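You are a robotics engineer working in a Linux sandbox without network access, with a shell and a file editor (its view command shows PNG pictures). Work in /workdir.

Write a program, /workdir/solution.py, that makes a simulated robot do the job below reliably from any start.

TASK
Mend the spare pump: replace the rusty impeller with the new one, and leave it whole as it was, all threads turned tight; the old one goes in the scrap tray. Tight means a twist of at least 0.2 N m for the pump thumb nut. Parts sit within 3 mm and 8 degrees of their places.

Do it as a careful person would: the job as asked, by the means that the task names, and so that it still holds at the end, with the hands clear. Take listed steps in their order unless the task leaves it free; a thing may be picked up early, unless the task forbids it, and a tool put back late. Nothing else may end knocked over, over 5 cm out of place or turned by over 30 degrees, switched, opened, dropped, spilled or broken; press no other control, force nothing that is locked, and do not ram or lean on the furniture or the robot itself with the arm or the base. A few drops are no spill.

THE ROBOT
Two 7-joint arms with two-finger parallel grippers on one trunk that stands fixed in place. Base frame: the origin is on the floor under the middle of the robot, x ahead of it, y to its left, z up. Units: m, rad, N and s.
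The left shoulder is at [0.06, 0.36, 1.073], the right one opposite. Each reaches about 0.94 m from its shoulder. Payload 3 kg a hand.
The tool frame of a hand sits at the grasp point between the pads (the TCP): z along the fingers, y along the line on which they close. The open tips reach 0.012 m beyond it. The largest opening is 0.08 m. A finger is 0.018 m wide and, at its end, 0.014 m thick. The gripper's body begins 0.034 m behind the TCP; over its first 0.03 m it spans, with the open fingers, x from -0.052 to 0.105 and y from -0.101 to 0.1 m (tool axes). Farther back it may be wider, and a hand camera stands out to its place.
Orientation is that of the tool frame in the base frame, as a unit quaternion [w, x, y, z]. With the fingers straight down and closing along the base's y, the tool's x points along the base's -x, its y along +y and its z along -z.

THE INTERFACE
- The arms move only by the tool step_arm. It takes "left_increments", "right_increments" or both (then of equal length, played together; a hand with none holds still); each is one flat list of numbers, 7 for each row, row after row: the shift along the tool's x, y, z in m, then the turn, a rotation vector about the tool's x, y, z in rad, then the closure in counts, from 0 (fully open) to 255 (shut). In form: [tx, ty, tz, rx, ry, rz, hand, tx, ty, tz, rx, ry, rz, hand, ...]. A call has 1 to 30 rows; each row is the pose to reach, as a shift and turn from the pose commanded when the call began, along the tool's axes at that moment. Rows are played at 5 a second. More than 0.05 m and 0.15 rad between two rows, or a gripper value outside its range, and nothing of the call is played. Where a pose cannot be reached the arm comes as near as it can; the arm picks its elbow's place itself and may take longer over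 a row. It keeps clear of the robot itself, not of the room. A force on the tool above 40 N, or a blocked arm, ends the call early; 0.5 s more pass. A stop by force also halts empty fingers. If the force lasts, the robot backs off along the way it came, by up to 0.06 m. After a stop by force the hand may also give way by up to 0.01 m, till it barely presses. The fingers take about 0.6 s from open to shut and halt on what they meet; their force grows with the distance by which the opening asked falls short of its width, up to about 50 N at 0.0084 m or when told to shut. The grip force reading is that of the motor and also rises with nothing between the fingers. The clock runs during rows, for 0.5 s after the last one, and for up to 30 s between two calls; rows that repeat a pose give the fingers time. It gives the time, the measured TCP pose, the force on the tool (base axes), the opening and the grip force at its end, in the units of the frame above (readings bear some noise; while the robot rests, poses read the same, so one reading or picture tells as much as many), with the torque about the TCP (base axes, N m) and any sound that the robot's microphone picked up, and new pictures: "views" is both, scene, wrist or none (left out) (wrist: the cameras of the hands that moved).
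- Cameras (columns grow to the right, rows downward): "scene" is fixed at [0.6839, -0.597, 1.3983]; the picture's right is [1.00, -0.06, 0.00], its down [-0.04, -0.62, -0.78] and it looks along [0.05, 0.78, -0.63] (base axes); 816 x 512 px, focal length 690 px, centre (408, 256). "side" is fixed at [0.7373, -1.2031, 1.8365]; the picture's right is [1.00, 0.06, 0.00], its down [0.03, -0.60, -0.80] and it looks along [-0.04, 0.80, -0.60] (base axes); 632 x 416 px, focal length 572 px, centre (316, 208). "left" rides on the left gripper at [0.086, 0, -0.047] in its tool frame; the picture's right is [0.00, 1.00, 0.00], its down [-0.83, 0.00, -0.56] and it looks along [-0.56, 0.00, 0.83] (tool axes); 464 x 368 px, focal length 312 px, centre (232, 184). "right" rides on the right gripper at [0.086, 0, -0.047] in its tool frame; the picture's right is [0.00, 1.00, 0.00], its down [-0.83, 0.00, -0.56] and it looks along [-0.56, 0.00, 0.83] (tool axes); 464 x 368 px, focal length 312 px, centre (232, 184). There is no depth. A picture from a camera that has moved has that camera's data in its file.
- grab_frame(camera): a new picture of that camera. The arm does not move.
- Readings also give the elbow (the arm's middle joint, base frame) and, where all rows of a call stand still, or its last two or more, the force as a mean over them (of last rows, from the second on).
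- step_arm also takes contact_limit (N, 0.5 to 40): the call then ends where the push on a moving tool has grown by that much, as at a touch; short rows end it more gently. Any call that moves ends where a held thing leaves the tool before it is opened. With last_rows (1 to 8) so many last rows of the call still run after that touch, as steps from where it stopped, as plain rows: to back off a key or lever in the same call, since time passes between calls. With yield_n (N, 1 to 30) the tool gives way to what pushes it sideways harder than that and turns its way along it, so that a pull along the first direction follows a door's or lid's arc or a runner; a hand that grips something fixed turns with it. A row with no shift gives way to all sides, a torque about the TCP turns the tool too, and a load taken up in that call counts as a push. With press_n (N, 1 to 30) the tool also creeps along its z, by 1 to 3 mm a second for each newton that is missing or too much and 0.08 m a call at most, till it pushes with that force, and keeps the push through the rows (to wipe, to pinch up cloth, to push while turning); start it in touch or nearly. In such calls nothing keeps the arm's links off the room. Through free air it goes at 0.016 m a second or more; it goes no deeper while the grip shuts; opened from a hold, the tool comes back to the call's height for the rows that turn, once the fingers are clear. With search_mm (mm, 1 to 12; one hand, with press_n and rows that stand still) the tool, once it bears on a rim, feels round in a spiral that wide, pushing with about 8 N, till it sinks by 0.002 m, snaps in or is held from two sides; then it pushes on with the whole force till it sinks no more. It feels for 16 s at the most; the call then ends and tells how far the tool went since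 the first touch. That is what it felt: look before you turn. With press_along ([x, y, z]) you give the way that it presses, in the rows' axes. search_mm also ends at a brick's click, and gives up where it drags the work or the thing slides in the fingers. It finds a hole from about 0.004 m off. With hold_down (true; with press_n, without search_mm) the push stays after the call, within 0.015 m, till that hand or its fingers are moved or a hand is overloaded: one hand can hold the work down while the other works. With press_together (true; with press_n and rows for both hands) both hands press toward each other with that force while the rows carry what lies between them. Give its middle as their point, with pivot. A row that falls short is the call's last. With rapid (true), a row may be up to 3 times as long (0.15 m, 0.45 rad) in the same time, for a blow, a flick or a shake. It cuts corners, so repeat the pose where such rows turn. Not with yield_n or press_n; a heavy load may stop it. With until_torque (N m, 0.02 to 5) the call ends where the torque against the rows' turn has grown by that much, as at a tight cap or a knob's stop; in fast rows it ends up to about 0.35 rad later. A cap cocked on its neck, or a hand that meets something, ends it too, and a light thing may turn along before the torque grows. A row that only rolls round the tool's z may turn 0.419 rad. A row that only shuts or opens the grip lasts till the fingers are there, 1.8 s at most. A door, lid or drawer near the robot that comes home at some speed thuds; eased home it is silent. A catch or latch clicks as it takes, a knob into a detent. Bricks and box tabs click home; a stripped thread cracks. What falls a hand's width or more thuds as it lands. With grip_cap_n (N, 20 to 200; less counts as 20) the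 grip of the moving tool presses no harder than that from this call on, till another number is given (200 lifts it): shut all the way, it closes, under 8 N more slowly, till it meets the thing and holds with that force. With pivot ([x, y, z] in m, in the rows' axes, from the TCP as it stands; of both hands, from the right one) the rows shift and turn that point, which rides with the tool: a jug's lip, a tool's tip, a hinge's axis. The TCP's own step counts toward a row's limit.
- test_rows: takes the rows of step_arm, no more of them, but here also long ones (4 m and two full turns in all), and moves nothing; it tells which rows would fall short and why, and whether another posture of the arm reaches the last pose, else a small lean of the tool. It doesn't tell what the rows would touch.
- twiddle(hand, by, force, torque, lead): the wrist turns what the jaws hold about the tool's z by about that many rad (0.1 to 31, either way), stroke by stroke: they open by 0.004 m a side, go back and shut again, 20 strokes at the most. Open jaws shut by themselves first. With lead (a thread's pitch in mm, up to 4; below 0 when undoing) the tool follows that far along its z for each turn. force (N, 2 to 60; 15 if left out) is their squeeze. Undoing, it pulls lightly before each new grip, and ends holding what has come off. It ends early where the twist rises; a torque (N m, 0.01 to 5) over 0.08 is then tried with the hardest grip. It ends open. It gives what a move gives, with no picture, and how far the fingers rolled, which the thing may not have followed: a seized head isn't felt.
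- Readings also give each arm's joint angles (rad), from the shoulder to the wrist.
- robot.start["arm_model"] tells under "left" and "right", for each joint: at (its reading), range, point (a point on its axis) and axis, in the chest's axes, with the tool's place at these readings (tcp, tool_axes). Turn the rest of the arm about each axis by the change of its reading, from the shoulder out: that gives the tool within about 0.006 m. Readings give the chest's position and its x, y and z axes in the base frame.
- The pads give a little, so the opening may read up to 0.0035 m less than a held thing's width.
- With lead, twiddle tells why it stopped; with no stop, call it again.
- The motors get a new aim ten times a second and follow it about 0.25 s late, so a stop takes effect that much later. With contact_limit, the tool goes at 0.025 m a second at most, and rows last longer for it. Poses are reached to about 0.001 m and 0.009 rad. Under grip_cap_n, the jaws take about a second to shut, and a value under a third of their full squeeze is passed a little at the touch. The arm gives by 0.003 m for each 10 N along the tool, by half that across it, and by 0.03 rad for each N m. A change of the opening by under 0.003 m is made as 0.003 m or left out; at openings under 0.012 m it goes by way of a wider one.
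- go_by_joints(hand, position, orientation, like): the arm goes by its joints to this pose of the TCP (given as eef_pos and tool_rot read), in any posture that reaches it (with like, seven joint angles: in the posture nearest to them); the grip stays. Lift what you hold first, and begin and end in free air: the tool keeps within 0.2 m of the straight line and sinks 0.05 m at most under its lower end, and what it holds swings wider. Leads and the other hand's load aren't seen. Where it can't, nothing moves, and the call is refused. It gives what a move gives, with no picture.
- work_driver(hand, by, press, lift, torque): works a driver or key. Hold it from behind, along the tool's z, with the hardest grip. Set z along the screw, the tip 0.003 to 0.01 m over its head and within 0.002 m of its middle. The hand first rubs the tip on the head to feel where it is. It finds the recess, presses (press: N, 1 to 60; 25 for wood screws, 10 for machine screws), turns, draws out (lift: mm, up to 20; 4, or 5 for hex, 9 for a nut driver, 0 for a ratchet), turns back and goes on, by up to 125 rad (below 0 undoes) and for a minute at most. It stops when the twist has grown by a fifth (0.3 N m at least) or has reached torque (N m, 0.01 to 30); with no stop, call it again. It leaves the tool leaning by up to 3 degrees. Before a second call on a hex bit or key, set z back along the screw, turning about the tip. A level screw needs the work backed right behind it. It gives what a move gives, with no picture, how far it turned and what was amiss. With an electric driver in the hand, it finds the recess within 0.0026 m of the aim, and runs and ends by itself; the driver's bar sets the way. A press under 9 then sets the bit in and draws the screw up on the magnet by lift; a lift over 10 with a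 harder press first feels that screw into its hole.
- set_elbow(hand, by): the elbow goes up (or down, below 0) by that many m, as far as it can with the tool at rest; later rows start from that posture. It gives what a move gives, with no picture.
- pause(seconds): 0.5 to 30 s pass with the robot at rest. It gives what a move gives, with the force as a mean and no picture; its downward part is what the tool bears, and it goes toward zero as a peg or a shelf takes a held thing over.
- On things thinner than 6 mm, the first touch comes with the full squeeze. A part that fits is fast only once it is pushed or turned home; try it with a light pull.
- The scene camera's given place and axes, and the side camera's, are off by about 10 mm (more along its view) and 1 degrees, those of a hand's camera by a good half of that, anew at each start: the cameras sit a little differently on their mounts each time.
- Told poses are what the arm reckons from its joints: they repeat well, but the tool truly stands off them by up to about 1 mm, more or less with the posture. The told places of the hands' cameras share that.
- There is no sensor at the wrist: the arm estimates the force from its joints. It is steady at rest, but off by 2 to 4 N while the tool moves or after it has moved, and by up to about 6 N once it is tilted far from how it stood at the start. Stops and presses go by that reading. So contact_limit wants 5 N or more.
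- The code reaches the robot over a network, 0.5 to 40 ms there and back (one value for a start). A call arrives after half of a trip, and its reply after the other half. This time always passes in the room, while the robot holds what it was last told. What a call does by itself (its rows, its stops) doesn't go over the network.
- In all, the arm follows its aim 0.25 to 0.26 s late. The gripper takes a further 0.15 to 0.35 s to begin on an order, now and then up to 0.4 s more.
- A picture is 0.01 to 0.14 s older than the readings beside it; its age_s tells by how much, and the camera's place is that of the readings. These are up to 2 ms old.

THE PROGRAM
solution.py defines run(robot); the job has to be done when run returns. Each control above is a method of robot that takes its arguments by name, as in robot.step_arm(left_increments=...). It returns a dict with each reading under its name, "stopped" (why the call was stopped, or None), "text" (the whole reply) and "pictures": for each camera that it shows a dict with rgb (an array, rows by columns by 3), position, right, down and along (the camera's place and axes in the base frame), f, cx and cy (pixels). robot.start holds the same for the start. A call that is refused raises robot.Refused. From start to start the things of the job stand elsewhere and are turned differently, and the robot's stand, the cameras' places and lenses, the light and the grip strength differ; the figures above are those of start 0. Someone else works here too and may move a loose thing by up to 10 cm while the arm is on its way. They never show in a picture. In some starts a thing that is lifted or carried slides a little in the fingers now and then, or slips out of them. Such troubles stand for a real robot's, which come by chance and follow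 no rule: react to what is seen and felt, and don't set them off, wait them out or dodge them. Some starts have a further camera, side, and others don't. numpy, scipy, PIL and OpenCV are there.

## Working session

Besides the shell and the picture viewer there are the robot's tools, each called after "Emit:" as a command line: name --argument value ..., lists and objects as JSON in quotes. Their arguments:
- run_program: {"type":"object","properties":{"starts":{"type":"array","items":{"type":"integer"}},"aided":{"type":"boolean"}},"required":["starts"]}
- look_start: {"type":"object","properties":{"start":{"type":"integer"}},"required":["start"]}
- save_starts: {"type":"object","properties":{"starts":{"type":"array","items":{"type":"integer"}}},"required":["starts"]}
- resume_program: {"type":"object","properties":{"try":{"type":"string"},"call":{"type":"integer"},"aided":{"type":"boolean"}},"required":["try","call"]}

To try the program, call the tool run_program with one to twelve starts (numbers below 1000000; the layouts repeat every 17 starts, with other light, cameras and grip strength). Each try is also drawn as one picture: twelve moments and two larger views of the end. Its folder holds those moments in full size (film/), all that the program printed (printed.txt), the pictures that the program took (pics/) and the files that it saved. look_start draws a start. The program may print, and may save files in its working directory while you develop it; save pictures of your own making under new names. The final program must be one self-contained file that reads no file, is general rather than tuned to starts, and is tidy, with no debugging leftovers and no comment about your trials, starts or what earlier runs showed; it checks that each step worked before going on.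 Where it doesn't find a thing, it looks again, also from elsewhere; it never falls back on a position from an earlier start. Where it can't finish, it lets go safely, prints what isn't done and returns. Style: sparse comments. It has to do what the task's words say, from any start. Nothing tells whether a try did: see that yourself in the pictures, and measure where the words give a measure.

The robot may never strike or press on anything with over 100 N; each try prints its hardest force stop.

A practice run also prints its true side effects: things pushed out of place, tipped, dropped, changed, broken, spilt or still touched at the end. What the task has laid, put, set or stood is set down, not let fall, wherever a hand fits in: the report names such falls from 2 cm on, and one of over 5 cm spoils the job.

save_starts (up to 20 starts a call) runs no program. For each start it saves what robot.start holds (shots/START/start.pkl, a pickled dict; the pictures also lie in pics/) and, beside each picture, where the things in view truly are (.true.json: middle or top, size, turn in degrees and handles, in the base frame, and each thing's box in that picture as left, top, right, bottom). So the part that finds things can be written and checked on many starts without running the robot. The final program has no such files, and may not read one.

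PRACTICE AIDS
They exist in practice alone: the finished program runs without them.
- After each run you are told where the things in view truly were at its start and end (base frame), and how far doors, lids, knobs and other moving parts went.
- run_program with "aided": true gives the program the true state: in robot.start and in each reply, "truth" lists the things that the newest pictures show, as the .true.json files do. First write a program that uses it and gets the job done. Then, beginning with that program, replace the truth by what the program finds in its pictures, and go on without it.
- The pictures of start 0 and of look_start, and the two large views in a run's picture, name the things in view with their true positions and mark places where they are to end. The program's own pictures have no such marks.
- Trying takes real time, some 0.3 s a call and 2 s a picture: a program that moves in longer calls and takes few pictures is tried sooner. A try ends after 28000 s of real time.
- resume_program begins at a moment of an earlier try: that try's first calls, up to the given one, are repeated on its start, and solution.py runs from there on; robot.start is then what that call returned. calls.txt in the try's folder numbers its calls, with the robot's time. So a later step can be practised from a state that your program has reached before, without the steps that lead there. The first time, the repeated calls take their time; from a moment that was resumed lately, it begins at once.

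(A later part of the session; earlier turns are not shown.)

```bash
cd /workdir && cat src/e_job.py
```

```text
Hold = namedtuple("Hold", "place axes width")


class Job:
    def __init__(self, robot):
        self.robot = robot
        self.arms = [Arm(robot, "right"), Arm(robot, "left")]
        self.fixed = {name: Camera() for name in ("scene", "side") if name in robot.start["pictures"]}
        self.nuts = [Part(f"{nth} thumb nut", NUT, stud) for nth, stud in zip(("first", "second", "third"), STUDS)]
        self.cover = Part("cover", COVER)
        self.rusty = Part("rusty impeller", RUSTY)
        self.new = Part("new impeller", NEW, fitted=False)
        self.bench = Bench([*self.nuts, self.cover, self.rusty, self.new])
        self.held = self.hold = self.cover_spot = None

    # Moving

    def travel(self, goal, opening=None):
        arm = self.arm
        opening = arm.opening if opening is None else opening
        points = np.vstack([finger_points(arm.width), finger_points(opening)])
        if self.held:
            points = np.vstack([points, self.load()])
        way = self.bench.way(arm, arm.pose, goal, points, self.held)
        pace = (0.02, 0.14) if self.held else (0.035, 0.3)
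        rows = []
        for leg in ([arm.pose, way[0]], way, [way[-1], goal]):
            if leg is way or leg[0].place[2] != leg[-1].place[2]:
                rows += along(leg, *pace) + [leg[-1]]
        stopped = arm.play([(pose, opening) for pose in rows], rapid=not self.held)
        self.check_grip()
        if stopped:
            raise (OutOfReach if stopped == FELL_SHORT else Trouble)(f"the {arm.name} arm did not get through")
        if abs(goal.lean) > 0.35:
            arm.raise_elbow()
        arm.trim()

    def rise(self, by, step=0.008):
        arm, part, start = self.arm, self.held, self.arm.pose
        arm.move(raised(start, by), step)
        self.check_grip()
        if part and arm.place[2] < start.place[2] + by - 0.007:
            arm.lower(start, 0)
            self.release()
            raise Lost(f"the {part.name} is caught")

    def withdraw(self, arm):
        above = arm.nearest(Pose(at(arm.place, arm.rest.place[2] - 0.12), arm.pose.yaw, 0.0))
        if arm.place[2] < above.place[2]:
            arm.move(raised(arm.pose, 0.03), 0.02)
            arm.move(above, 0.04)
        arm.move(arm.rest, 0.045, 0.3, rapid=True)

    def use(self, arm):
        if arm is not self.arm:
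            self.withdraw(self.arm)
            self.arm = arm
        if arm.pump:
            self.bench.set_pump(*arm.pump)

    def look_from(self, place, yaw=None):
        """Take a picture with the hand as near to this place as it reaches."""
        arm = self.arm
        pose = Pose(place, arm.bearing(place) if yaw is None else yaw, arm.pose.lean if self.held else 0.0)
        for _ in range(2):
            pose = arm.nearest(pose)
            pose = self.bench.way(arm, pose, pose, finger_points(0.08), self.held)[-1]
        with suppress(OutOfReach):
            self.travel(pose, None if self.held else 0.08)
        return arm.look()

    def come_near(self, place):
        over = Pose(at(place, self.bench.top + 0.16), self.arm.bearing(place), 0.15)
        if not self.held and not self.arm.reaches(over):
            self.use(min(self.arms, key=lambda a: abs(apart(a.shoulder, place) - 0.5)))

    def fixed_views(self):
        return [View(self.robot.grab_frame(camera=name)["pictures"][name], camera)
                for name, camera in self.fixed.items()]

    # Finding

    def survey(self):
        for arm in self.arms:
            self.withdraw(arm)
        self.find_pump()
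        for arm in sorted(self.arms, key=lambda a: -apart(a.shoulder, self.bench.origin)):
            self.use(arm)
            self.measure_pump()
        views = [self.look_from(self.bench.spot([x, -0.12, 0.36]), self.facing()) for x in (0.15, -0.15)]
        for view in views:
            self.bench.chart(view)
        self.find_tray(views)
        self.find(self.new, views)
        self.cover_spot = self.choose_spot(self.cover, COVER.grip, 0.0)[0], 0.075

    def facing(self):
        bearing = self.arm.bearing(self.bench.origin)
        return bearing + np.clip(wrap(self.bench.yaw + PI / 2 - bearing), -1.4, 1.4)

    def find_pump(self):
        middle = np.array([0.65, 0.0, USUAL_BENCH_HEIGHT])
        coarse, fine = (np.radians(np.arange(-180, 180, step)) for step in (7.5, 3))
        guesses = [best_of(*scan(view, PUMP_MARKS, middle, 0.45, 0.006, coarse)) for view in self.fixed_views()]
        guesses.sort(key=lambda guess: -guess[1])
        guesses += [(middle + [0, y, 0], 0, -PI / 2) for y in (0, -0.25, 0.25)]
        for place, _, yaw in guesses:
            self.bench.set_pump(place, yaw)
            self.use(max(self.arms, key=lambda a: apart(a.shoulder, place)))
            view = self.look_from(self.bench.spot([0, -0.06, 0.34]), self.facing())
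            place, score, yaw = best_of(*scan(view, PUMP_MARKS, place, 0.25, 0.004, fine))
            if score > 0.55 and match_pump(view, place, yaw):
                self.bench.set_pump(place, yaw)
                self.bench.find_leaflet(view)
                return
        raise Trouble("the pump was not found")

    def measure_pump(self):
        """Look at the pump from all round and touch it, to learn how this hand's camera sits."""
        arm, bench = self.arm, self.bench
        bearing = arm.bearing(bench.origin)
        sightings = []
        for turn, ahead, aside, height in ((0, -0.05, 0, 0.3), (1.3, 0, 0.04, 0.2), (0, -0.02, -0.05, 0.18),
                                           (0, -0.02, 0.05, 0.17), (-1.3, -0.01, 0, 0.16), (-2.6, 0, 0, 0.18)):
            yaw = bearing + arm.side * turn
            view = self.look_from(bench.origin + about_z(yaw) @ [ahead, aside * arm.side, height], yaw)
            matches = match_pump(view, bench.origin, bench.yaw)
            if matches:
                sightings.append((view, matches))
                bench.set_pump(*calibrate(sightings, bench.origin, bench.yaw))
        if len(sightings) < 4:
            raise Trouble("the closed pump could not be made out")
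        inlet = bench.spot([0, 0, COVER.seat + 0.04 + 0.012])
        lean = next((lean for lean in LEANS if arm.reaches(Pose(inlet, bearing, lean))), None)
        if lean is not None:
            touch = Pose(inlet + (0.007 * lean * UP - 0.005 * np.sign(lean) * heading(bearing)), bearing, lean)
            self.travel(raised(touch, 0.02), 0.02)
            above = arm.lower(touch, 0.02)
            self.rise(0.03, 0.02)
            if abs(above) > 0.018:
                raise Trouble("the pump's inlet was not felt")
            bench.set_pump(*calibrate(sightings, bench.origin + above * UP, bench.yaw))
        arm.pump = bench.origin, bench.yaw
        for view, _ in sightings:
            bench.chart(view)

    def search_views(self, near, glimpse):
        """Hand views of where a thing was, of where the fixed cameras see it, then of the whole bench."""
        def view_of(place, height, turn=0.0):
            self.come_near(place)
            return self.look_from(at(place, self.bench.top + height), self.arm.bearing(place) + turn)

        if near is not None:
            for height, turn in ((0.2, 0.0), (0.26, 1.4), (0.26, -1.4)):
                yield view_of(near, height, turn)
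        self.travel(self.arm.rest._replace(lean=self.arm.pose.lean))
        for place in [glimpse(view) for view in self.fixed_views()]:
            if place is not None:
                yield view_of(place, 0.2)
        for x in (0.0, 0.18, 0.36, -0.18, -0.36):
            for y, turn in ((-0.12, 0.0), (0.04, -1.4 * self.arm.side)):
                yield view_of(self.bench.spot([x, y, 0]), 0.26, turn)

    def tray_in(self, view):
        coarse, fine = np.radians(np.arange(0, 180, 10)), np.radians(np.r_[-9:10:3, 81:100:3])
        place, score, yaw = best_of(*scan(view, TRAY_MARKS, self.bench.origin, 0.55, 0.006, coarse))
        place, score, yaw = best_of(*scan(view, TRAY_MARKS, place, 0.012, 0.002, yaw + fine))
        return (place, yaw) if score > 0.55 else (None, None)

    def find_tray(self, views):
        bench = self.bench
        for view in chain(views, self.search_views(bench.tray and bench.tray[0], lambda v: self.tray_in(v)[0])):
            tray = self.tray_in(view)
            if tray[0] is not None:
                bench.tray = tray
                return
        raise Trouble("the scrap tray was not found")

    def glimpses(self, view, part):
        """Places on the bench where the picture has the part's colours, the likeliest first."""
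        bench = self.bench
        places, scores, _ = scan(view, part.shape.marks, bench.origin, 0.5, 0.003)
        x, y, _ = bench.local(places).T
        likely = (scores > 0.35) & (abs(x) < WORK_SPAN) & (y < bench.leaflet + 0.3 * (abs(x) > 0.28))
        places, scores = places[likely], scores[likely]
        for middle, radius in bench.decoys(part):
            scores[view.passes(places + 0.01 * UP, middle) < radius] = 0
        if part.place is not None:
            scores -= np.linalg.norm((places - part.place)[:, :2], axis=1).clip(0, 0.15)
        return peaks(places, scores, 0.025, 3)

    def see(self, view, part):
        """Whether the picture shows the part upright on the bench; notes where."""
        for place in self.glimpses(view, part):
            found = fit_upright(view, part.shape, place)
            if found.quality > (0.7 if part.shape is NUT else 0.45):
                part.note(found)
                return True
        return False

    def circle(self, part, place, back):
        """Look at a place from four sides, and fit the part there whichever way up it lies."""
        self.come_near(place)
        arm = self.arm
        yaws = arm.bearing(place) + arm.side * np.array([1.4, 0, -1.4, -2.8])
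        over = at(place, self.bench.top + 0.105 + 1.5 * part.shape.tiers[-1][1])
        yaws = sorted(yaws, reverse=bool(arm.pose.yaw > yaws.mean()))
        views = [self.look_from(over - back * heading(yaw), yaw) for yaw in yaws]
        return self.bench.locate(views, part, place)

    def find(self, part, views=()):
        if any(self.see(view, part) for view in views):
            return
        if part.place is not None:
            part.place = at(part.middle, self.bench.top)
        for sure in (part.shape.sure, 0.85 * part.shape.sure):
            views = self.search_views(part.place, lambda v: next(iter(self.glimpses(v, part)), None))
            tried = []
            for place in chain([part.place], (place for view in views for place in self.glimpses(view, part))):
                if place is None or len(tried) > 11 or any(apart(place, other) < 0.03 for other in tried):
                    continue
                tried.append(place)
                found = self.circle(part, place, 0.035)
                if 0.65 * sure < found.quality <= sure:
                    found = self.circle(part, found.place, -0.01)
                if found.quality > sure:
                    return part.note(found)
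        raise Trouble(f"the {part.name} was not found")

    def is_there(self, view, part):
        edges = part.shape.hull if part.askew else part.shape.edges
        spin = 0.05 if part.shape.period else 0
        found = fit([view], edges, part.place, part.axes, (0.002, 0.002, 0.0005, 0, 0, spin))
        return found.quality > 0.22 and apart(found.place, part.place) < 0.003

    # Holding

    def grip(self, part, width):
        """Shut the fingers on the part and note how it lies between them."""
        arm = self.arm
        arm.fingers(0.0, grip_cap_n=200)
        if abs(arm.width - width) > 0.0035 and not (part.shape is NUT and part.askew and arm.width > 0.007):
            arm.fingers(max(arm.width, width) + 0.012)
            return False
        self.take_hold(part)
        return True

    def take_hold(self, part):
        arm = self.arm
        axes = arm.axes.T @ part.axes
        squared = axes[:, 2] * ([0, 1, 0] if part.shape is NUT and arm.width < 0.02 else [1, 0, 1])
        squaring = [*np.cross(axes[:, 2], squared), np.linalg.norm(squared) + axes[:, 2] @ squared + 1e-9]
        axes = Rot.from_quat(squaring).as_matrix() @ axes
        middle = arm.axes.T @ (part.middle - arm.place) * [1, 0, 1]
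        self.held, self.hold = part, Hold(middle - part.shape.core[1] * axes[:, 2], axes, arm.width)
        part.fitted = False

    def load(self):
        return self.hold.place + self.held.shape.bulk @ self.hold.axes.T

    def check_grip(self):
        part, arm = self.held, self.arm
        if part:
            part.place, part.axes = arm.place + arm.axes @ self.hold.place, arm.axes @ self.hold.axes
            if arm.width < self.hold.width - 0.005 or "left the tool" in (arm.reply["stopped"] or ""):
                arm.play([(None, 0.0)] * 5)
                if abs(arm.width - self.hold.width) < 0.005:
                    raise Misfit(f"the {part.name} has shifted in the fingers")
                self.held = None
                arm.fingers(self.hold.width + 0.012)
                raise Lost(f"the {part.name} slipped from the fingers")

    def check_hold(self):
        """Look whether the held part has slid in the fingers."""
        part, arm = self.held, self.arm
        self.check_grip()
        view, edges = arm.look(), part.shape.edges
        frame = about_z(arm.pose.yaw)
        spin = 0.1 if part.shape.period else 0
        still = fit([view], edges, part.place, part.axes, (0.0003, 0.0005, 0.0003, 0, 0.01, spin / 10), (4, 2), frame)
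        slack = 0.003, 0.0005, 0.003, 0, 0.1, spin
        slid = best_fit(fit([view], edges, part.place + frame @ [x, 0, z], part.axes, slack, (12, 6, 3, 2), frame)
                        for x, z in ((0, 0), (0.004, 0), (-0.004, 0), (0, -0.004), (0, -0.008)))
        moved = np.linalg.norm(slid.place - part.place) > 0.0025 or angle_between(slid.axes, part.axes) > 0.07
        if moved and slid.quality > max(0.3, still.quality + 0.15):
            part.place, part.axes = slid.place, slid.axes
            self.take_hold(part)
        return view

    def release(self):
        self.check_grip()
        part, self.held = self.held, None
        if part.askew:
            self.arm.play([(None, self.hold.width + 0.005)] * 8)
        self.arm.fingers(self.hold.width + 0.012)
        self.rise(0.05, 0.015)

    def pose_for(self, place, yaw, lean):
        """The hand's pose that puts the held part at this place."""
        return Pose(place - tool_axes(yaw, lean) @ self.hold.place, yaw, lean)

    def level_lean(self):
        """The hand's lean at which the held part is upright."""
        axis = self.hold.axes[:, 2]
        return np.arctan2(-axis[0], -axis[2]) if abs(axis[1]) < 0.7 else 0.0

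    def plan_grasp(self, part, onward=None, failed=()):
        """The easiest arm, pose and width to take the part, counting the effort of what is to follow."""
        options = []
        leans = LEANS if part.fitted else LEANS + STEEP_LEANS
< truncated lines 314-430 >
....norm(part.place - expected) < 0.003:
                failed.append(pose)
        raise Trouble(f"the {part.name} could not be picked up")

    def choose_spot(self, part, height, lean):
        arm, bench = self.arm, self.bench
        places, lack = bench.free_spots(part, self.cover_spot if self.cover.fitted and part is not self.cover else None)
        costs = 60 * lack
        for weight, end in ((1.5, bench.spot(part.home)), (2.5, part.place)):
            costs += weight * (apart(places.T, end) + 3 * bench.crossing(part, end, places))
        grips = places + height * UP
        costs[~arm.reaches(Pose(grips, arm.bearing(grips), lean * (abs(lean) < 0.35)), 0.015)] = np.inf
        opening = (self.hold.width if self.held else part.shape.width) + 0.012
        best = np.inf, None, None
        for k in np.argsort(costs):
            if costs[k] >= best[0]:
                break
            efforts = bench.effort(arm, Pose(grips[k], YAWS, lean), part, opening)
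            efforts += costs[k] + 0.25 * bool(self.held) * abs(YAWS - arm.pose.yaw)
            if efforts.min() < best[0]:
                best = efforts.min(), places[k], YAWS[efforts.argmin()]
        if best[1] is None:
            raise Trouble(f"there is no room on the bench for the {part.name}")
        return best[1:]

    def landing(self):
        """The hand's height and lean that put the held part on the bench as nearly upright as the hand allows."""
        for lean in np.linspace(np.clip(self.level_lean(), -1.0, 0.8), 0, 80):
            down = -tool_axes(0.0, lean)[2]
            height = max((self.load() @ down).max(), (finger_points(0.0) @ down).max())
            if height > (HAND_BODY @ down).max() + 0.001:
                break
        return height, lean

    def set_down(self, pose):
        arm = self.arm
        if arm.pose.place[2] > pose.place[2] + 0.03:
            arm.move(raised(pose, 0.025), 0.01)
            self.check_grip()
        above = arm.lower(pose, min(0.008, arm.outline(pose)[:, 2].min() - self.bench.top - 0.001))
        self.check_grip()
        if above > 0.011:
            self.rise(0.03)
            return False
        self.release()
        return True

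    def put_aside(self):
        part = self.held
        for attempt in range(8):
            hold, (height, lean) = self.hold, self.landing()
            spot, yaw = self.choose_spot(part, height, lean)
            pose = Pose(spot + height * UP, yaw, lean)
            self.travel(raised(pose, 0.045))
            view = self.arm.look() if part.askew else self.check_hold()
            if attempt > 4 or self.hold is hold and self.bench.is_clear(view, spot, part):
                if self.set_down(pose):
                    self.find(part, [] if part.askew else [self.arm.look()])
                if self.held or part.askew and abs(hold.axes[1, 2]) > 0.7:
                    self.bench.taken.append((spot, 0.03))
                if not self.held:
                    return
        raise Trouble(f"the {part.name} could not be set down")

    def fetch(self, part, onward):
        if part.fitted and part.shape is not NUT:
            self.lift_out(part, onward)
        else:
            self.pick_up(part, onward)

    def deliver(self, part, action=None, onward=None):
        """Do something with the part, or just stand it on the bench, fetching it again if it slips or will not fit."""
        aside = False
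        for _ in range(16):
            try:
                if not self.held:
                    aside = False
                    self.fetch(part, onward)
                if action and not aside:
                    return action()
                self.put_aside()
            except Misfit:
                aside = True
            except Lost:
                self.find(part)
            if not (action or self.held or part.askew or part.foot > self.bench.top + 0.004):
                return
        raise Trouble(f"the {part.name} could not be put in its place")

    # The pump

    def lift_out(self, part, onward=None):
        for _ in range(4):
            grasp = self.plan_grasp(part, onward)
            if not grasp:
                break
            arm, pose, width = grasp
            if arm is not self.arm:
                self.use(arm)
                continue
            self.travel(raised(pose, 0.035), width + 0.012)
            if arm.lower(pose, 0) < 0.003 and self.grip(part, width):
                return self.rise(STUD_TOP - part.shape.seat + 0.005, 0.004)
            self.rise(0.05, 0.015)
        raise Trouble(f"the {part.name} could not be gripped")

    def insert(self, place, yaw, free):
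        """Lower the held part from `free` above this place on to it, feeling for the fit."""
        arm = self.arm
        self.travel(raised(self.pose_for(place, yaw, self.level_lean()), free + 0.012))
        turn = yaw_of(self.held.axes)
        self.check_hold()
        if self.held.shape.period:
            yaw -= wrap(yaw_of(self.held.axes) - turn)
        pose = self.pose_for(place, yaw, self.level_lean())
        arm.move(raised(pose, free + 0.004), 0.004)
        self.check_grip()
        arm.trim()
        above = arm.lower(pose, 0.004)
        for _ in range(2):
            self.check_grip()
            if above > 0.0035:
                arm.play([(None, 0.0)] * 2, press_n=6, search_mm=4, press_along=[float(v) for v in -arm.ordered[1][2]])
                above = arm.place[2] - pose.place[2]
        self.check_grip()
        if above > 0.0035:
            self.rise(free + 0.01 - above, 0.003)
            raise Misfit(f"the {self.held.name} does not go on")

    def is_seated(self, part):
        home = self.bench.spot(part.home)

        def sits(found):
            return found.quality > 0.35 and np.linalg.norm(found.place - home) < 0.0025 and tilt_of(found.axes) < 0.14

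        slack = 0.003, 0.003, 0.003, 0, 0, 0.03
        return (sits(fit([self.arm.look()], part.shape.edges, home, about_z(self.bench.yaw), slack))
                or any(sits(self.circle(part, home, back)) for back in (0.035, -0.01)))

    def seat_effort(self, part, arm, lean):
        if part.shape is NUT:
            return self.stroke_room(arm, part, lean)[0]
        grip = self.bench.spot(part.home) + part.shape.grip * UP
        yaws = self.seat_yaws(part, YAWS[:, None]) if part is self.cover else YAWS
        return self.bench.effort(arm, Pose(grip, yaws, lean), part).min(axis=-1)

    def seat_yaws(self, part, yaw):
        """The hand's yaws that seat the part taken at this yaw; the cover goes back the way round it was."""
        alike = 2 * PI * np.arange(-1, 2) if part is self.cover else part.shape.period * np.arange(-6, 7)
        return yaw + wrap(self.bench.yaw - yaw_of(part.axes)) + alike

    def seat(self):
        part, bench = self.held, self.bench
        home = bench.spot(part.home)
        self.check_hold()
        yaws = self.seat_yaws(part, self.arm.measured().yaw)
        efforts = bench.effort(self.arm, Pose(home + part.shape.grip * UP, yaws, self.level_lean()), part)
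        if not np.isfinite(efforts.min()):
            raise Misfit(f"this hand cannot bring the {part.name} to the pump")
        self.insert(home, yaws[efforts.argmin()], 0.021 if part is self.new else STUD_TOP - COVER.seat)
        self.release()
        part.fitted = True
        bench.set_pump(bench.origin, bench.yaw)
        if not self.is_seated(part):
            part.fitted = False
            self.find(part)
            raise Misfit(f"the {part.name} does not sit right")

    def tray_effort(self, arm, lean):
        poses = Pose(self.bench.tray[0] + (0.004 + RUSTY.grip) * UP, YAWS, lean)
        return self.bench.effort(arm, poses, self.rusty).min()

    def scrap(self):
        arm, bench = self.arm, self.bench
        for _ in range(6):
            floor, lean = bench.tray[0] + 0.004 * UP, self.level_lean()
            efforts = bench.effort(arm, Pose(floor + RUSTY.grip * UP, YAWS, lean), self.rusty)
            efforts += 0.25 * abs(YAWS - arm.pose.yaw)
            if not np.isfinite(efforts.min()):
                raise Misfit("this hand cannot bring the rusty impeller to the tray")
            pose = self.pose_for(floor, YAWS[efforts.argmin()], lean)
            self.travel(raised(pose, 0.05))
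            self.find_tray([self.check_hold()])
            over_tray = apart(bench.tray[0], floor) < 0.008 and apart(arm.pose.place, pose.place) < 0.001
            if over_tray and self.set_down(pose):
                break
        if self.held or not self.is_scrapped():
            raise Misfit("the rusty impeller is not in the tray")

    def is_scrapped(self):
        bench = self.bench
        view = self.look_from(bench.tray[0] + 0.16 * UP)
        self.find_tray([view])
        place, score, _ = best_of(*scan(view, RUSTY.marks, bench.tray[0] + 0.004 * UP, 0.03, 0.002))
        if score > 0.4:
            self.rusty.place = place
        else:
            self.find(self.rusty, [view])
        return apart(self.rusty.middle, bench.tray[0]) < 0.045 and self.rusty.foot < bench.top + 0.01

    def scrap_rusty(self):
        try:
            self.deliver(self.rusty, self.scrap, self.tray_effort)
        except Trouble:
            if self.held or self.rusty.fitted or not self.is_scrapped():
                raise

    def stroke_room(self, arm, nut, lean):
        """The effort of turning this nut, and the widest span of yaws that the hand has for it."""
        pose = Pose(self.bench.spot(nut.home) + (NUT.grip + 0.006 * abs(lean)) * UP, YAWS, lean)
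        spans, count = ndimage.label(arm.reaches(pose) & (self.bench.room(arm, pose, nut) > 0.007))
        if not count:
            return np.inf, 0, 0
        yaws = YAWS[spans == 1 + np.bincount(spans)[1:].argmax()]
        if len(yaws) < 6:
            return np.inf, 0, 0
        return 2 / (yaws[-1] - yaws[0]) + 3 * abs(lean), yaws[0], yaws[-1]

    def regrip(self, pose, **options):
        """Open, swing to this pose and shut on the nut again."""
        arm, opening = self.arm, NUT.width + 0.012
        swing = [(p, opening) for p in along([arm.pose, pose], 0.01, 0.41)]
        stopped = arm.play([(None, opening)] + swing + [(None, 0.0)], rapid=True, **options)
        if stopped or abs(arm.width - NUT.width) > 0.003:
            raise Trouble("the fingers lost the nut on its stud")

    def unscrew(self, nut):
        arm, lean = min(product(self.arms, LEANS), key=lambda o: self.seat_effort(nut, *o) + 0.2 * (o[0] != self.arm))
        self.use(arm)
        effort, low, high = self.stroke_room(arm, nut, lean)
        if not np.isfinite(effort):
            raise Trouble(f"no hand can turn the {nut.name}")
        grip = NUT.grip + 0.006 * abs(lean)
        seat = self.bench.spot(nut.home)
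        turned = np.clip(nut.foot - seat[2], 0, THREAD) / PITCH
        self.travel(Pose(seat + (grip + 0.03) * UP, low, lean), NUT.width + 0.012)
        if arm.lower(Pose(seat + (grip + turned * PITCH) * UP, low, lean), 0) > 0.003:
            raise Trouble(f"the fingers do not get round the {nut.name}")
        while turned < 10:
            self.regrip(Pose(seat + (grip + min(turned * PITCH, THREAD)) * UP, low, lean), grip_cap_n=200)
            turned += (high - low) / (2 * PI)
            arm.move(raised(arm.pose, (high - low) / (2 * PI) * PITCH)._replace(yaw=high), turn=0.41, rapid=True)
            if turned * PITCH > THREAD - 0.0005:
                pose, before = arm.pose, arm.place[2]
                arm.move(raised(pose, 0.004), 0.002)
                if arm.place[2] > before + 0.0027:
                    nut.place = arm.place - grip * UP
                    self.take_hold(nut)
                    self.rise(0.014, 0.003)
                    return
                arm.move(pose)
        raise Trouble(f"the {nut.name} does not come off")

    def screw_on(self):
        nut, arm = self.held, self.arm
        self.check_hold()
        effort, low, high = self.stroke_room(arm, nut, self.level_lean())
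        if not np.isfinite(effort):
            raise Misfit(f"this hand cannot turn the {nut.name}")
        seat = self.bench.spot(nut.home)
        self.insert(seat + THREAD * UP, min(max(arm.pose.yaw, low + 0.7), high), STUD_TOP - NUT.seat - THREAD)
        lean = self.level_lean()
        self.held, nut.fitted = None, True
        nut.place, nut.axes = seat, np.eye(3)
        grip = NUT.grip + 0.006 * abs(lean)
        turned = (arm.pose.yaw - low) / (2 * PI)
        arm.move(raised(arm.pose, -0.0007 - turned * PITCH)._replace(yaw=low), turn=0.3, rapid=True)
        arm.fingers(NUT.width + 0.012)
        arm.trim()
        firm = 0
        while firm < 2:
            if turned > 10:
                raise Trouble(f"the {nut.name} does not get tight")
            left = THREAD / PITCH - 0.4 - turned
            last = left < 0.1
            sweep = high - low if last else min(high - low, 2 * PI * left)
            start = Pose(seat + (grip + max(THREAD - turned * PITCH, 0)) * UP, low + sweep, lean)
            self.regrip(start, grip_cap_n=40 if last else 200)
            end = Pose(seat + (grip + max(THREAD - (turned + sweep / (2 * PI)) * PITCH, 0)) * UP, low, lean)
            stopped = arm.move(end, turn=0.12, until_torque=0.33) if last else arm.move(end, turn=0.41, rapid=True)
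            swept = start.yaw - arm.pose.yaw
            turned += swept / (2 * PI)
            firm = firm + 1 if stopped and "torque" in stopped and (swept < 0.6 or not firm) else 0
        arm.fingers(NUT.width + 0.012)
        self.rise(0.04, 0.015)
        if not self.is_seated(nut):
            raise Trouble(f"the {nut.name} is tight but not down on the cover")

    # The whole job

    def refit(self, part):
        self.deliver(part, self.screw_on if part.shape is NUT else self.seat, partial(self.seat_effort, part))

    def steps(self):
        return [("look the bench over", self.survey),
                *((f"take off the {part.name}", partial(self.deliver, part)) for part in [*self.nuts, self.cover]),
                ("scrap the rusty impeller", self.scrap_rusty),
                *((f"fit the {part.name}", partial(self.refit, part)) for part in [self.new, self.cover]),
                *((f"tighten the {nut.name}", partial(self.refit, nut)) for nut in self.nuts[::-1])]

    def let_go(self):
        arm = self.arm
        if self.held:
            with suppress(Trouble):
                self.put_aside()
        if self.held:
            arm.lower(arm.pose._replace(place=at(arm.pose.place, self.bench.top + 0.014)), 0)
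        if arm.opening == 0:
            arm.fingers(arm.width + 0.012)
        self.withdraw(arm)


def run(robot):
    job = Job(robot)
    steps = job.steps()
    try:
        while steps:
            steps[0][1]()
            print("Done:", steps.pop(0)[0])
    except Exception as why:
        print(f"Stopped: {why}. Not done:", "; ".join(name for name, _ in steps))
    with suppress(robot.Refused):
        job.let_go()
```

```bash
cd /workdir && sed -n 310,434p src/e_job.py
```

```text
    def plan_grasp(self, part, onward=None, failed=()):
        """The easiest arm, pose and width to take the part, counting the effort of what is to follow."""
        options = []
        leans = LEANS if part.fitted else LEANS + STEEP_LEANS
        for arm, lean, lift in product(self.arms, leans, (0.0, 0.006) if part.shape is NUT else (0.0,)):
            poses, skew, widths = part.grasp(YAWS, lean, lift)
            efforts = self.bench.effort(arm, poses, part, None if part.fitted else widths.max() + 0.012)
            efforts += 4 * skew + 50 * lift
            efforts[skew > 0.2] += 12 if part.shape is NUT else np.inf
            if part.askew:
                axis = part.axes[:, 2] @ tool_axes(YAWS, lean)
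                level = np.arctan2(-axis[:, 0], -axis[:, 2])
                righting = 0.5 * abs(level) + 3 * abs(level - np.clip(level, -0.85, 0.61))
                efforts += np.where(abs(axis[:, 1]) < 0.7, righting, 10)
            elif onward and np.isfinite(efforts.min()):
                efforts += np.minimum(onward(arm, lean), 10) if lean in LEANS else 10
            if part.shape is COVER:
                efforts += 0.3 * abs(wrap(YAWS - yaw_of(part.axes) - PI / 2))
            for pose in failed:
                efforts += 6 * np.exp(-(wrap(YAWS - pose.yaw) / 0.5) ** 2 - ((lean - pose.lean) / 0.3) ** 2)
            efforts += 0.3 * (arm is not self.arm)
            k = efforts.argmin()
            options.append((efforts[k], arm, Pose(poses.place[k], YAWS[k], lean), widths[k]))
        effort, *grasp = min(options, key=lambda option: option[0])
        return grasp if np.isfinite(effort) else None

    def plan_drag(self, nut):
        """The easiest arm and pose to lay shut fingertips on the nut, and the shift that draws it into the open."""
        bench = self.bench
        shifts, openness = bench.ways_out(nut)
        lengths, options = np.linalg.norm(shifts, axis=1), [(np.inf,)]
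        for arm, lean, ahead in product(self.arms, LEANS + STEEP_LEANS, (0.0, 0.007, -0.007)):
            tips = tool_axes(YAWS, lean) @ [0.009 * np.sign(lean), 0, 0.012]
            places = at(nut.middle, nut.crown) + ahead * heading(YAWS) - tips
            efforts = bench.effort(arm, Pose(places, YAWS, lean), nut, 0.0) + 150 * abs(ahead)
            k = efforts.argmin()
            if np.isfinite(efforts[k]) and len(shifts):
                ways = places[k] + np.linspace(0.25, 1, 4)[:, None, None] * shifts
                leading = (ahead * unit(shifts) @ heading(YAWS[k])).clip(0)
                costs = efforts[k] + bench.effort(arm, Pose(ways, YAWS[k], lean), nut, 0.0).max(axis=0) + 1000 * leading
                costs += 20 * apart(ways[-1].T, arm.shoulder).clip(0.65) + 5 * lengths - 300 * openness
                options.append((costs.min(), arm, Pose(places[k], YAWS[k], lean), shifts[costs.argmin()]))
        return min(options, key=lambda option: option[0])[1:]

    def drag_out(self, nut, arm, pose, shift):
        self.use(arm)
        self.travel(raised(pose, 0.03), 0.0)
        if abs(arm.lower(pose, 0.004)) < 0.003:
            arm.move(raised(arm.pose, -0.0015))
            arm.move(arm.pose._replace(place=arm.pose.place + shift), 0.004, contact_limit=20)
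        self.rise(0.03, 0.005)
        nut.place = nut.place + 0.7 * shift
        self.find(nut)

    def make_room(self, part):
        """Move a loose part that keeps the hands from this one, or else draw this one into the open."""
        for other in self.bench.parts:
            if other not in (part, self.rusty) and self.is_in_the_way(other, part):
                self.bench.taken.append((at(part.middle, self.bench.top), 0.1))
                self.deliver(other)
                return self.find(part)
        drag = part.shape is NUT and self.plan_drag(part)
        if not drag:
            raise Trouble(f"no hand can get at the {part.name}")
        self.drag_out(part, *drag)

    def is_in_the_way(self, other, part):
        if other.fitted or not self.plan_grasp(other):
            return False
        place, other.place = other.place, None
        grasp, other.place = self.plan_grasp(part), place
        return bool(grasp)

    def is_on_stud(self, nut):
        """Whether the nut sits on a stud, which then counts as its own."""
        for other in self.nuts:
            on_it = apart(nut.place, self.bench.spot(other.home)) < 0.004 and nut.foot > self.bench.top + COVER.seat
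            if on_it and not nut.askew and (other is nut or not other.fitted):
                nut.home, other.home = other.home, nut.home
                return True
        return False

    def pick_up(self, part, onward=None):
        failed = []
        for _ in range(10):
            if part.shape is NUT and self.is_on_stud(part):
                return self.unscrew(part)
            grasp = self.plan_grasp(part, onward, failed=failed)
            if not grasp:
                self.make_room(part)
                continue
            arm, pose, width = grasp
            self.use(arm)
            expected, askew = part.place, part.askew
            try:
                self.travel(raised(pose, 0.05), width + 0.012)
            except OutOfReach:
                failed.append(pose)
                continue
            view = arm.look()
            flat = tilt_of(part.axes) < 0.07 and part.place[2] < self.bench.top + 0.003
            if not (flat and self.see(view, part) or self.is_there(view, part)):
                self.find(part)
                if np.linalg.norm(part.place - expected) < 0.003:
                    failed.append(pose)
                continue
            if np.linalg.norm(part.place - expected) > 0.003:
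                continue
            pose = pose._replace(place=pose.place + part.place - expected)
            arm.move(raised(pose, 0.035), 0.01)
            arm.trim()
            astride = arm.lower(pose, 0) < 0.003 and (failed or not flat or self.is_there(arm.look(), part))
            if astride and self.grip(part, width):
                high = part.foot - self.bench.top
                self.rise(max(0.015, (STUD_TOP + 0.005 - high) * (high > 0.02)), 0.005)
                if askew or pose.lean in STEEP_LEANS:
                    raise Misfit(f"the {part.name} has to be stood in the open first")
                return
            self.rise(0.05, 0.015)
            self.find(part, [arm.look()] if flat else [])
            if np.linalg.norm(part.place - expected) < 0.003:
                failed.append(pose)
        raise Trouble(f"the {part.name} could not be picked up")

    def choose_spot(self, part, height, lean):
```

```bash
cd /workdir && cat src/b_parts.py src/c_arm.py
```

```text
def polygon(corners, count):
    return np.vstack([np.linspace(a, b, count + 2)[1:-1] for a, b in zip(corners, np.roll(corners, -1, axis=0))])


def rectangle(x0, x1, y0, y1, z, count):
    return polygon(np.array([[x0, y0, z], [x1, y0, z], [x1, y1, z], [x0, y1, z]]), count)


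def rings(*sizes, count=90, middle=(0.0, 0.0)):
    return np.vstack([ring(radius, z, count, middle) for radius, z in sizes])


def vane(k, aside=0.0):
    radius = np.linspace(0.015, 0.031, 10)
    angle = k * PI / 3 + 1.1 * np.log(radius / 0.01287)
    across = angle + np.arctan(1.1) - PI / 2
    return radius[:, None] * heading(angle) + aside * heading(across) + 0.0141 * UP


def impeller(colour):
    disc = Edge(rings((0.0328, 0.0005), (0.0328, 0.003), count=120), colour, face=0)
    bore = Edge(polygon(ring(0.0051, 0.036, 6) @ about_z(PI / 6).T, 5), colour, -1)
    vanes = [Edge(vane(k, side * 0.001)[::side], "light", weight=0.6) for k in range(6) for side in (1, -1)]
    return Shape(
        marks=[(colour, rings((0.013, 0.006), (0.027, 0.006), count=16), 1.0), (colour, ring(0.042, 0.006, 24), -1.0)],
        edges=[disc, bore, *vanes],
        hull=[disc, Edge(rings((0.0092, 0.014), (0.0092, 0.0355)), colour, 0, 0, 0.5),
              Edge(ring(0.0047, 0.036, 20), colour, -1), Edge(ring(0.0047, 0, 20), "light", -1, -1)],
        bulk=rings((0.033, 0), (0.016, 0), (0.033, 0.003), (0.031, 0.014), (0.009, 0.036), count=24),
        round=1, period=PI / 3, sure=0.43,
        tiers=[(0.033, 0.015), (0.0095, 0.036)], core=(0.025, 0.008), grip=0.033, width=0.0184, seat=0.033)


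# A part's origin is the middle of its underside; the pump's lies on the bench under its shaft.
# `marks` and `edges` show on an upright part, the first `round` edges whatever its turn; `hull` shows any way up.
# A fit counts from quality `sure` on. `tiers` and `core` are radii and heights: of its bulk, of a ball of its colour.
Shape = namedtuple("Shape", "marks edges hull round period sure bulk tiers core grip width seat")
Fit = namedtuple("Fit", "place axes quality")
STUDS = [0.058 * heading(a) for a in np.radians([330, 210, 90])]
STUD_TOP = 0.079
NUT_BODY = rings((0.0075, 0.0), (0.0134, 0.0063), (0.0134, 0.0138), (0.0124, 0.0148))
NUT_EDGES = [Edge(NUT_BODY, "brass", face=0), Edge(ring(0.0041, 0.015, 20), "light", -1)]
NUT = Shape(
    marks=[("brass", ring(0.009, 0.01, 12), 1.0), ("brass", ring(0.021, 0.01, 16), -1.0)],
    edges=NUT_EDGES, hull=NUT_EDGES + [Edge(ring(0.0041, 0.0, 20), "light", -1, -1)],
    round=2, period=None, sure=0.64, bulk=NUT_BODY[::4],
    tiers=[(0.0135, 0.015)], core=(0.012, 0.0105), grip=0.0155, width=0.026, seat=0.062)
INLET = [Edge(ring(0.0118, 0.0395), "light", -1), Edge(rings((0.018, 0.01), (0.018, 0.0395)), "plain", face=0)]
COVER = Shape(
    marks=[("plain", ring(0.015, 0.0395, 12), 0.5), ("plain", ring(0.015, 0.012, 12), 0.5),
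           ("other", ring(0.034, 0.026, 16), -0.5), ("other", ring(0.075, 0.0, 16), -0.2)],
    edges=[*INLET, *(Edge(ring(0.0042, 0.0101, 16, s), "light", -1) for s in STUDS),
           *(Edge(ring(0.0061, 0.0101, 16, s), "plain") for s in STUDS)],
    hull=[INLET[0], Edge(INLET[1].points, "plain", 0, 0)],
    round=2, period=2 * PI / 3, sure=0.62, bulk=rings((0.069, 0), (0.05, 0), (0.032, 0), (0.014, 0), count=30),
    tiers=[(0.069, 0.01), (0.018, 0.04)], core=(0.019, 0.025), grip=0.03, width=0.0357, seat=0.052)
NEW, RUSTY = impeller("brass"), impeller("rust")

TRAY_MARKS = [("red", rectangle(-0.061, 0.061, -0.051, 0.051, 0.028, 8), 0.7),
              ("red", rectangle(-0.04, 0.04, -0.03, 0.03, 0.015, 3), 0.3),
              ("red", rectangle(-0.071, 0.071, -0.061, 0.061, 0.028, 8), -0.3)]
PUMP_MARKS = [("brass", np.vstack([ring(0.007, 0.075, 3, s) for s in STUDS]), 0.3),
              ("brass", np.linspace([0.09, 0.03, 0.04], [0.105, 0.03, 0.04], 3), 0.1),
              ("blue", ring(0.043, 0.045, 12), 0.25),
              ("plain", rectangle(-0.135, -0.075, -0.01, 0.025, 0.025, 2), 0.15),
              ("green", rectangle(-0.18, 0.14, -0.085, 0.095, 0.0, 5), 0.2),
              ("pale", rectangle(-0.18, 0.14, -0.085, 0.095, 0.0, 5), -0.2)]
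THREE_NUTS = [("brass", np.vstack([ring(0.009, 0.077, 8, s) for s in STUDS]), 1.0),
              ("brass", np.vstack([ring(0.019, 0.074, 8, s) for s in STUDS]), -0.5)]
PUMP_EDGES = ([Edge(NUT_BODY + at(s, NUT.seat), "brass", face=0) for s in STUDS]
              + [Edge(ring(0.0118, 0.0915), "light", -1), Edge(ring(0.018, 0.0915), "light"),
                 Edge(ring(0.0414, 0.052, 60), None)])
# Plate, motor, outlet, housing and studs, each as x, y, half length, half width, corner radius and height.
PUMP_BLOCKS = [(-0.039, -0.001, 0.109, 0.059, 0, 0.006), (-0.1, 0.01, 0.05, 0.023, 0, 0.056),
               (0.072, 0.03, 0.041, 0.014, 0, 0.056), (0, 0, 0, 0, 0.048, 0.052),
               *((*s[:2], 0, 0, *size) for s in STUDS for size in ((0.011, 0.052), (0.004, STUD_TOP)))]
BUMPS = np.vstack([np.linspace([-0.15, 0.01, 0], [-0.06, 0.01, 0]), np.linspace([0.05, 0.03, 0], [0.11, 0.03, 0]),
                   STUDS])
PUMP_FRONT = [(0, -0.09, 0), (-0.17, -0.08, 0)]
TRAY_BLOCKS = [(*wall, 0.003, 0.03) for s in (1, -1) for wall in ((0.063 * s, 0, 0, 0.053), (0, 0.053 * s, 0.063, 0))]


def fit(views, edges, place, axes, slack, reaches=(5, 3, 2), frame=np.eye(3)):
    """Shift and turn a model, each way about as far as its slack, till its edges lie on the pictures'."""
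    slack = np.array(slack, float)
    free = slack > 0

    def pose(x):
        change = np.zeros(6)
        change[free] = x * slack[free]
        return place + frame @ change[:3], Rot.from_rotvec(frame @ change[3:]).as_matrix() @ axes

    def all_misses(pose):
        return np.concatenate([misses(view, matches, *pose) for view, matches in zip(views, found)])

    x, prior = np.zeros(free.sum()), np.eye(free.sum())
    for reach in reaches:
        found = [match_all(view, edges, *pose(x), reach) for view in views]
        weight, miss = np.concatenate([matches[3] for matches in found]), all_misses(pose(x))
        slopes = np.array([all_misses(pose(x + 0.01 * u)) - miss for u in prior]) / 0.01
        for _ in range(8):
            weighted = slopes * 65 * len(views) / len(miss) * weight ** 2 / (1 + (4 * miss / reach) ** 2)
            step = np.linalg.solve(weighted @ slopes.T + prior, -weighted @ miss - x)
            x, miss = x + step, miss + step @ slopes
    return Fit(*pose(x), float(np.mean((weight > 0.1) & (abs(miss) < 1.0))))


def best_fit(fits):
    return max(fits, key=lambda f: f.quality)


def yaw_of(axes):
    return np.arctan2(axes[1, 0], axes[0, 0])


def tilt_of(axes):
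    return np.arccos(np.clip(axes[2, 2], -1, 1))


def angle_between(axes, others):
    return Rot.from_matrix(axes @ others.T).magnitude()


def best_turn(views, shape, place, axes):
    def strength(turned):
        return sum(np.tanh(e.response(view, *e.trace(view, place, turned)[1:], 1)[1].max(axis=1)).sum()
                   for e in shape.edges[shape.round:] for view in views)

    return max((axes @ about_z(turn) for turn in np.arange(0, shape.period, 0.001 / shape.tiers[0][0])), key=strength)


def fit_upright(view, shape, place):
    """Fit an upright part that stands about here."""
    starts = place + np.vstack([[0, 0, 0], ring(0.004, 0, 4)])
    found = best_fit(fit([view], shape.edges[:shape.round], p, np.eye(3), (0.01, 0.01, 0.0005, 0, 0, 0), (8, 4, 2))
                     for p in starts)
    if shape.period is None:
        return found
    axes = best_turn([view], shape, found.place, found.axes)
    return fit([view], shape.edges, found.place, axes, (0.005, 0.005, 0.0005, 0, 0, 0.1), (3, 2, 2))


def fit_any_way_up(views, shape, middle):
    """Fit a part whose bulk lies about here; the cover's tube looks the same from both ends."""
    slack = (0.02, 0.02, 0.02, 0.6, 0.6, 0)
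    tilts = ((0, 1), (25, 6), (55, 8)) if shape is COVER else ((0, 1), (40, 6), (90, 8), (135, 6), (180, 1))
    tries = [Rot.from_rotvec(np.radians(tilt) * heading(2 * PI * k / count)).as_matrix()
             for tilt, count in tilts for k in range(count)]
    reaches = (24, 14, 8, 4) if shape is COVER else (14, 8, 4)
    rough = [fit(views, shape.hull, middle - shape.core[1] * axes[:, 2], axes, slack, reaches, axes) for axes in tries]
    rough.sort(key=lambda f: -f.quality)
    return best_fit(fit(views, shape.hull, f.place, f.axes, slack, (8, 4, 2, 2), f.axes) for f in rough[:4])


def match_pump(view, origin, yaw):
    place, _, yaw = best_of(*scan(view, THREE_NUTS, origin, 0.03, 0.0015, yaw + np.radians(np.arange(-6, 7, 2))))
    starts = [place + share * (view.place - place - 0.077 * UP) for share in (0, -0.06, 0.06)]
    found = best_fit(fit([view], PUMP_EDGES, p, about_z(yaw), (0.02, 0.02, 0.02, 0, 0, 0.1), (6, 3, 2)) for p in starts)
    return match_all(view, PUMP_EDGES, found.place, found.axes, 2) if found.quality > 0.5 else None


def calibrate(sightings, origin, yaw):
    """Fit the camera's mount and the pump's place on the bench to several views of the closed pump."""
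    views = [view for view, _ in sightings]
    found = [matches for _, matches in sightings]
    spread = np.array([0.005, 0.005, 0.01, 0.008, 0.008, 0.012, 0.1, 0.1, 0.5])

    def pump(x):
        change = x * spread
        for view in views:
            view.aim(change[:6])
        return origin + at(change[6:8], 0), about_z(yaw + change[8])

    def residuals(x):
        pose = pump(x)
        return np.concatenate([misses(v, m, *pose) * m[3] for v, m in zip(views, found)] + [x])

    x = least_squares(residuals, np.zeros(9)).x
    for _ in range(2):
        x = least_squares(residuals, x, loss="soft_l1", f_scale=0.5).x
        found = [match_all(v, PUMP_EDGES, *pump(x), 2) for v in views]
    views[0].camera.mount = (x * spread)[:6]
    return pump(x)[0], yaw + x[8] * spread[8]


# The hand points down; `yaw` is the way its camera looks, and `lean` tips the fingers that way.
Pose = namedtuple("Pose", "place yaw lean")
FELL_SHORT = "fell short"
HAND_CAMERA = np.array([0.086, 0.0, -0.047])
# Points on the gripper's body, on the box and the camera at its sides, and round the wrist.
HAND_BODY = np.array(
    [[side * x, y, z] for side in (1, -1) for y in np.linspace(-0.102, 0.102, 21)
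     for x, z in ((0.007, -0.034), (0.02, -0.034), (0.026, -0.06), (0.033, -0.09))]
    + [[x, y, z] for y in (-0.016, -0.005, 0.005, 0.016)
       for x, z in ((-0.052, -0.082), (-0.052, -0.064), (-0.052, -0.046), (-0.038, -0.046), (0.055, -0.075),
                    (0.075, -0.062), (0.086, -0.056), (0.097, -0.051), (0.11, -0.07))])
WRIST = rings((0.07, -0.15), (0.1, -0.15), (0.125, -0.15), count=24)


def raised(pose, by):
    return pose._replace(place=pose.place + by * UP)


def tool_axes(yaw, lean):
    yaw, lean = np.broadcast_arrays(yaw, lean)
    c, s, upright, tipped = np.cos(yaw), np.sin(yaw), np.cos(lean), np.sin(lean)
    rows = [[-upright * c, -s, tipped * c], [-upright * s, c, tipped * s], [-tipped, 0 * c, -upright]]
    return np.moveaxis(np.array(rows), (0, 1), (-2, -1))


def finger_points(opening):
    profile = (0, 0.012), (0.013, 0.012), (0, -0.008), (0.018, -0.008), (0.012, -0.023), (0.026, -0.023)
    return np.array([[x, side * (opening / 2 + y), z]
                     for x in (-0.009, 0, 0.009) for side in (1, -1) for y, z in profile])


def carried(points, pose):
    return np.asarray(pose.place)[..., None, :] + points @ np.swapaxes(tool_axes(pose.yaw, pose.lean), -1, -2)


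def along(poses, step, turn):
    """Evenly spaced poses on the way through the given ones, without the first."""
    table = np.array([[*p.place, p.yaw, p.lean] for p in poses])
    change = np.diff(table, axis=0)
    shifts, turns = np.linalg.norm(change[:, :3], axis=1), np.linalg.norm(change[:, 3:], axis=1)
    rows = np.r_[0, np.cumsum(np.maximum(shifts / step, turns / turn) + 1e-9)]
    even = np.linspace(0, rows[-1], int(rows[-1]) + 2)[1:]
    return [Pose(r[:3], r[3], r[4]) for r in np.array([np.interp(even, rows, column) for column in table.T]).T]


class Arm:
    def __init__(self, robot, name):
        self.robot, self.name, self.reply = robot, name, robot.start
        self.side = 1 if name == "left" else -1
        self.shoulder = np.array(robot.start["chest position"]) + [0.06, 0.36 * self.side, 0]
        self.rest = Pose(self.shoulder + [0.33, 0.12 * self.side, 0.05], 0.0, 0.0)
        self.camera = Camera()
        self.pump = None
        self.opening = 0.08
        self.ordered = self.place, self.axes
        self.pose = self.measured()

    @property
    def place(self):
        return np.array(self.reply[self.name + "_eef_pos"], float)

    @property
    def axes(self):
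        return Rot.from_quat(np.roll(self.reply[self.name + "_tool_rot"], -1)).as_matrix()

    @property
    def width(self):
        return self.reply[self.name + "_gripper_width"]

    def bearing(self, place):
        return np.arctan2(place[..., 1] - self.shoulder[1], place[..., 0] - self.shoulder[0])

    def measured(self):
        axes = self.axes
        rough = self.bearing(self.place) + self.side * self.reply[self.name + "_joint angles"][6]
        yaw = rough + wrap(np.arctan2(-axes[0, 1], axes[1, 1]) - rough)
        return Pose(self.place, yaw, np.arctan2(-axes[2, 0], -axes[2, 2]))

    def overreach(self, pose, spare):
        """1 where the wrist would be too far from the shoulder, -1 where too near, else 0."""
        fingers = tool_axes(pose.yaw, pose.lean)[..., 2]
        wrist = pose.place - 0.207 * fingers - self.shoulder
        ahead = (wrist * fingers).sum(axis=-1)
        aside = np.sqrt((wrist ** 2).sum(axis=-1) - ahead ** 2) - 0.088
        return 1.0 * (np.hypot(ahead, aside) > 0.707 - spare) - (aside < 0.2)

    def reaches(self, pose, spare=0.0):
        roll = self.side * (pose.yaw - self.bearing(pose.place))
        return (self.overreach(pose, spare) == 0) & (roll > -3.4) & (roll < 1.85)

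    def outline(self, pose):
        """Points on the hand and on the wrist, which bulges back along the arm and to its left."""
        bulge = self.bearing(pose.place) + 2.2 - pose.yaw
        wrist = WRIST + 0.04 * np.stack([-np.cos(bulge), np.sin(bulge), 0 * bulge], axis=-1)[..., None, :]
        return np.concatenate([carried(HAND_BODY, pose), carried(wrist, pose)], axis=-2)

    def nearest(self, pose):
        """The pose, shifted as far as it takes to bring it within reach."""
        outward = heading(self.bearing(pose.place))
        for _ in range(80):
            beyond = self.overreach(pose, 0.01)
            if not beyond:
                break
            pose = pose._replace(place=pose.place - 0.01 * beyond * outward + 0.005 * UP * (pose.place[2] < 1.0))
        return pose

    def play(self, steps, **options):
        """Play (pose, opening) rows, where no pose means standing still; tells why they were stopped."""
        for first in range(0, len(steps), 30):
            place, axes = origin, frame = self.ordered
            goal, rows = self.pose, []
            for pose, opening in steps[first:first + 30]:
                if pose is not None:
                    goal, place, axes = pose, pose.place, tool_axes(pose.yaw, pose.lean)
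                closure = round(255 * max(0, 1 - opening / 0.08))
                rows += [*frame.T @ (place - origin), *Rot.from_matrix(frame.T @ axes).as_rotvec(), closure]
            increments = {self.name + "_increments": [round(float(v), 7) for v in rows]}
            self.reply = self.robot.step_arm(**increments, **options)
            self.ordered, self.pose, self.opening = (place, axes), goal, opening
            stopped, gap = self.reply["stopped"], np.linalg.norm(self.place - place)
            if not stopped and "press_n" not in options and (gap > 0.015 or angle_between(self.axes, axes) > 0.1):
                stopped = FELL_SHORT
            if stopped and "row's line" in stopped:
                way = place - origin
                place = origin + way * np.clip((self.place - origin) @ way / (way @ way + 1e-12), 0, 1)
                self.ordered, self.pose = (place, axes), goal._replace(place=place)
            elif stopped or "press_n" in options or gap > 0.006:
                self.ordered, self.pose = (self.place, self.axes), self.measured()
            if stopped:
                return stopped
        return None

    def move(self, pose, step=0.02, turn=0.14, **options):
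        return self.play([(p, self.opening) for p in along([self.pose, pose], step, turn)], **options)

    def trim(self):
        """In free air, take up most of the gap between the pose asked for and the pose reached."""
        place, axes = self.ordered
        twist = Rot.from_rotvec(0.5 * Rot.from_matrix(self.axes @ axes.T).as_rotvec()).as_matrix()
        self.ordered = self.place + 0.3 * np.clip(place - self.place, -0.002, 0.002), twist @ axes

    def raise_elbow(self):
        with suppress(self.robot.Refused):
            self.reply = self.robot.set_elbow(hand=self.name, by=0.3)

    def fingers(self, opening, **options):
        self.play([(None, opening)], **options)

    def lower(self, pose, beyond):
        """Go down gently to the pose, and a little beyond, till the hand bears; tells how far above the pose it is."""
        for _ in range(3):
            before = self.place[2]
            stopped = self.move(raised(pose, -beyond), 0.003, contact_limit=6)
            above = self.place[2] - pose.place[2]
            if "force" not in (stopped or "") or above < 0.0015 or self.place[2] > before - 0.001:
                break
        return above

    def look(self):
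        """A picture whose camera place is reckoned from the tool's, so that the two share their errors."""
        picture = self.robot.grab_frame(camera=self.name)["pictures"][self.name]
        return View({**picture, "position": self.place + self.axes @ HAND_CAMERA}, self.camera)
```

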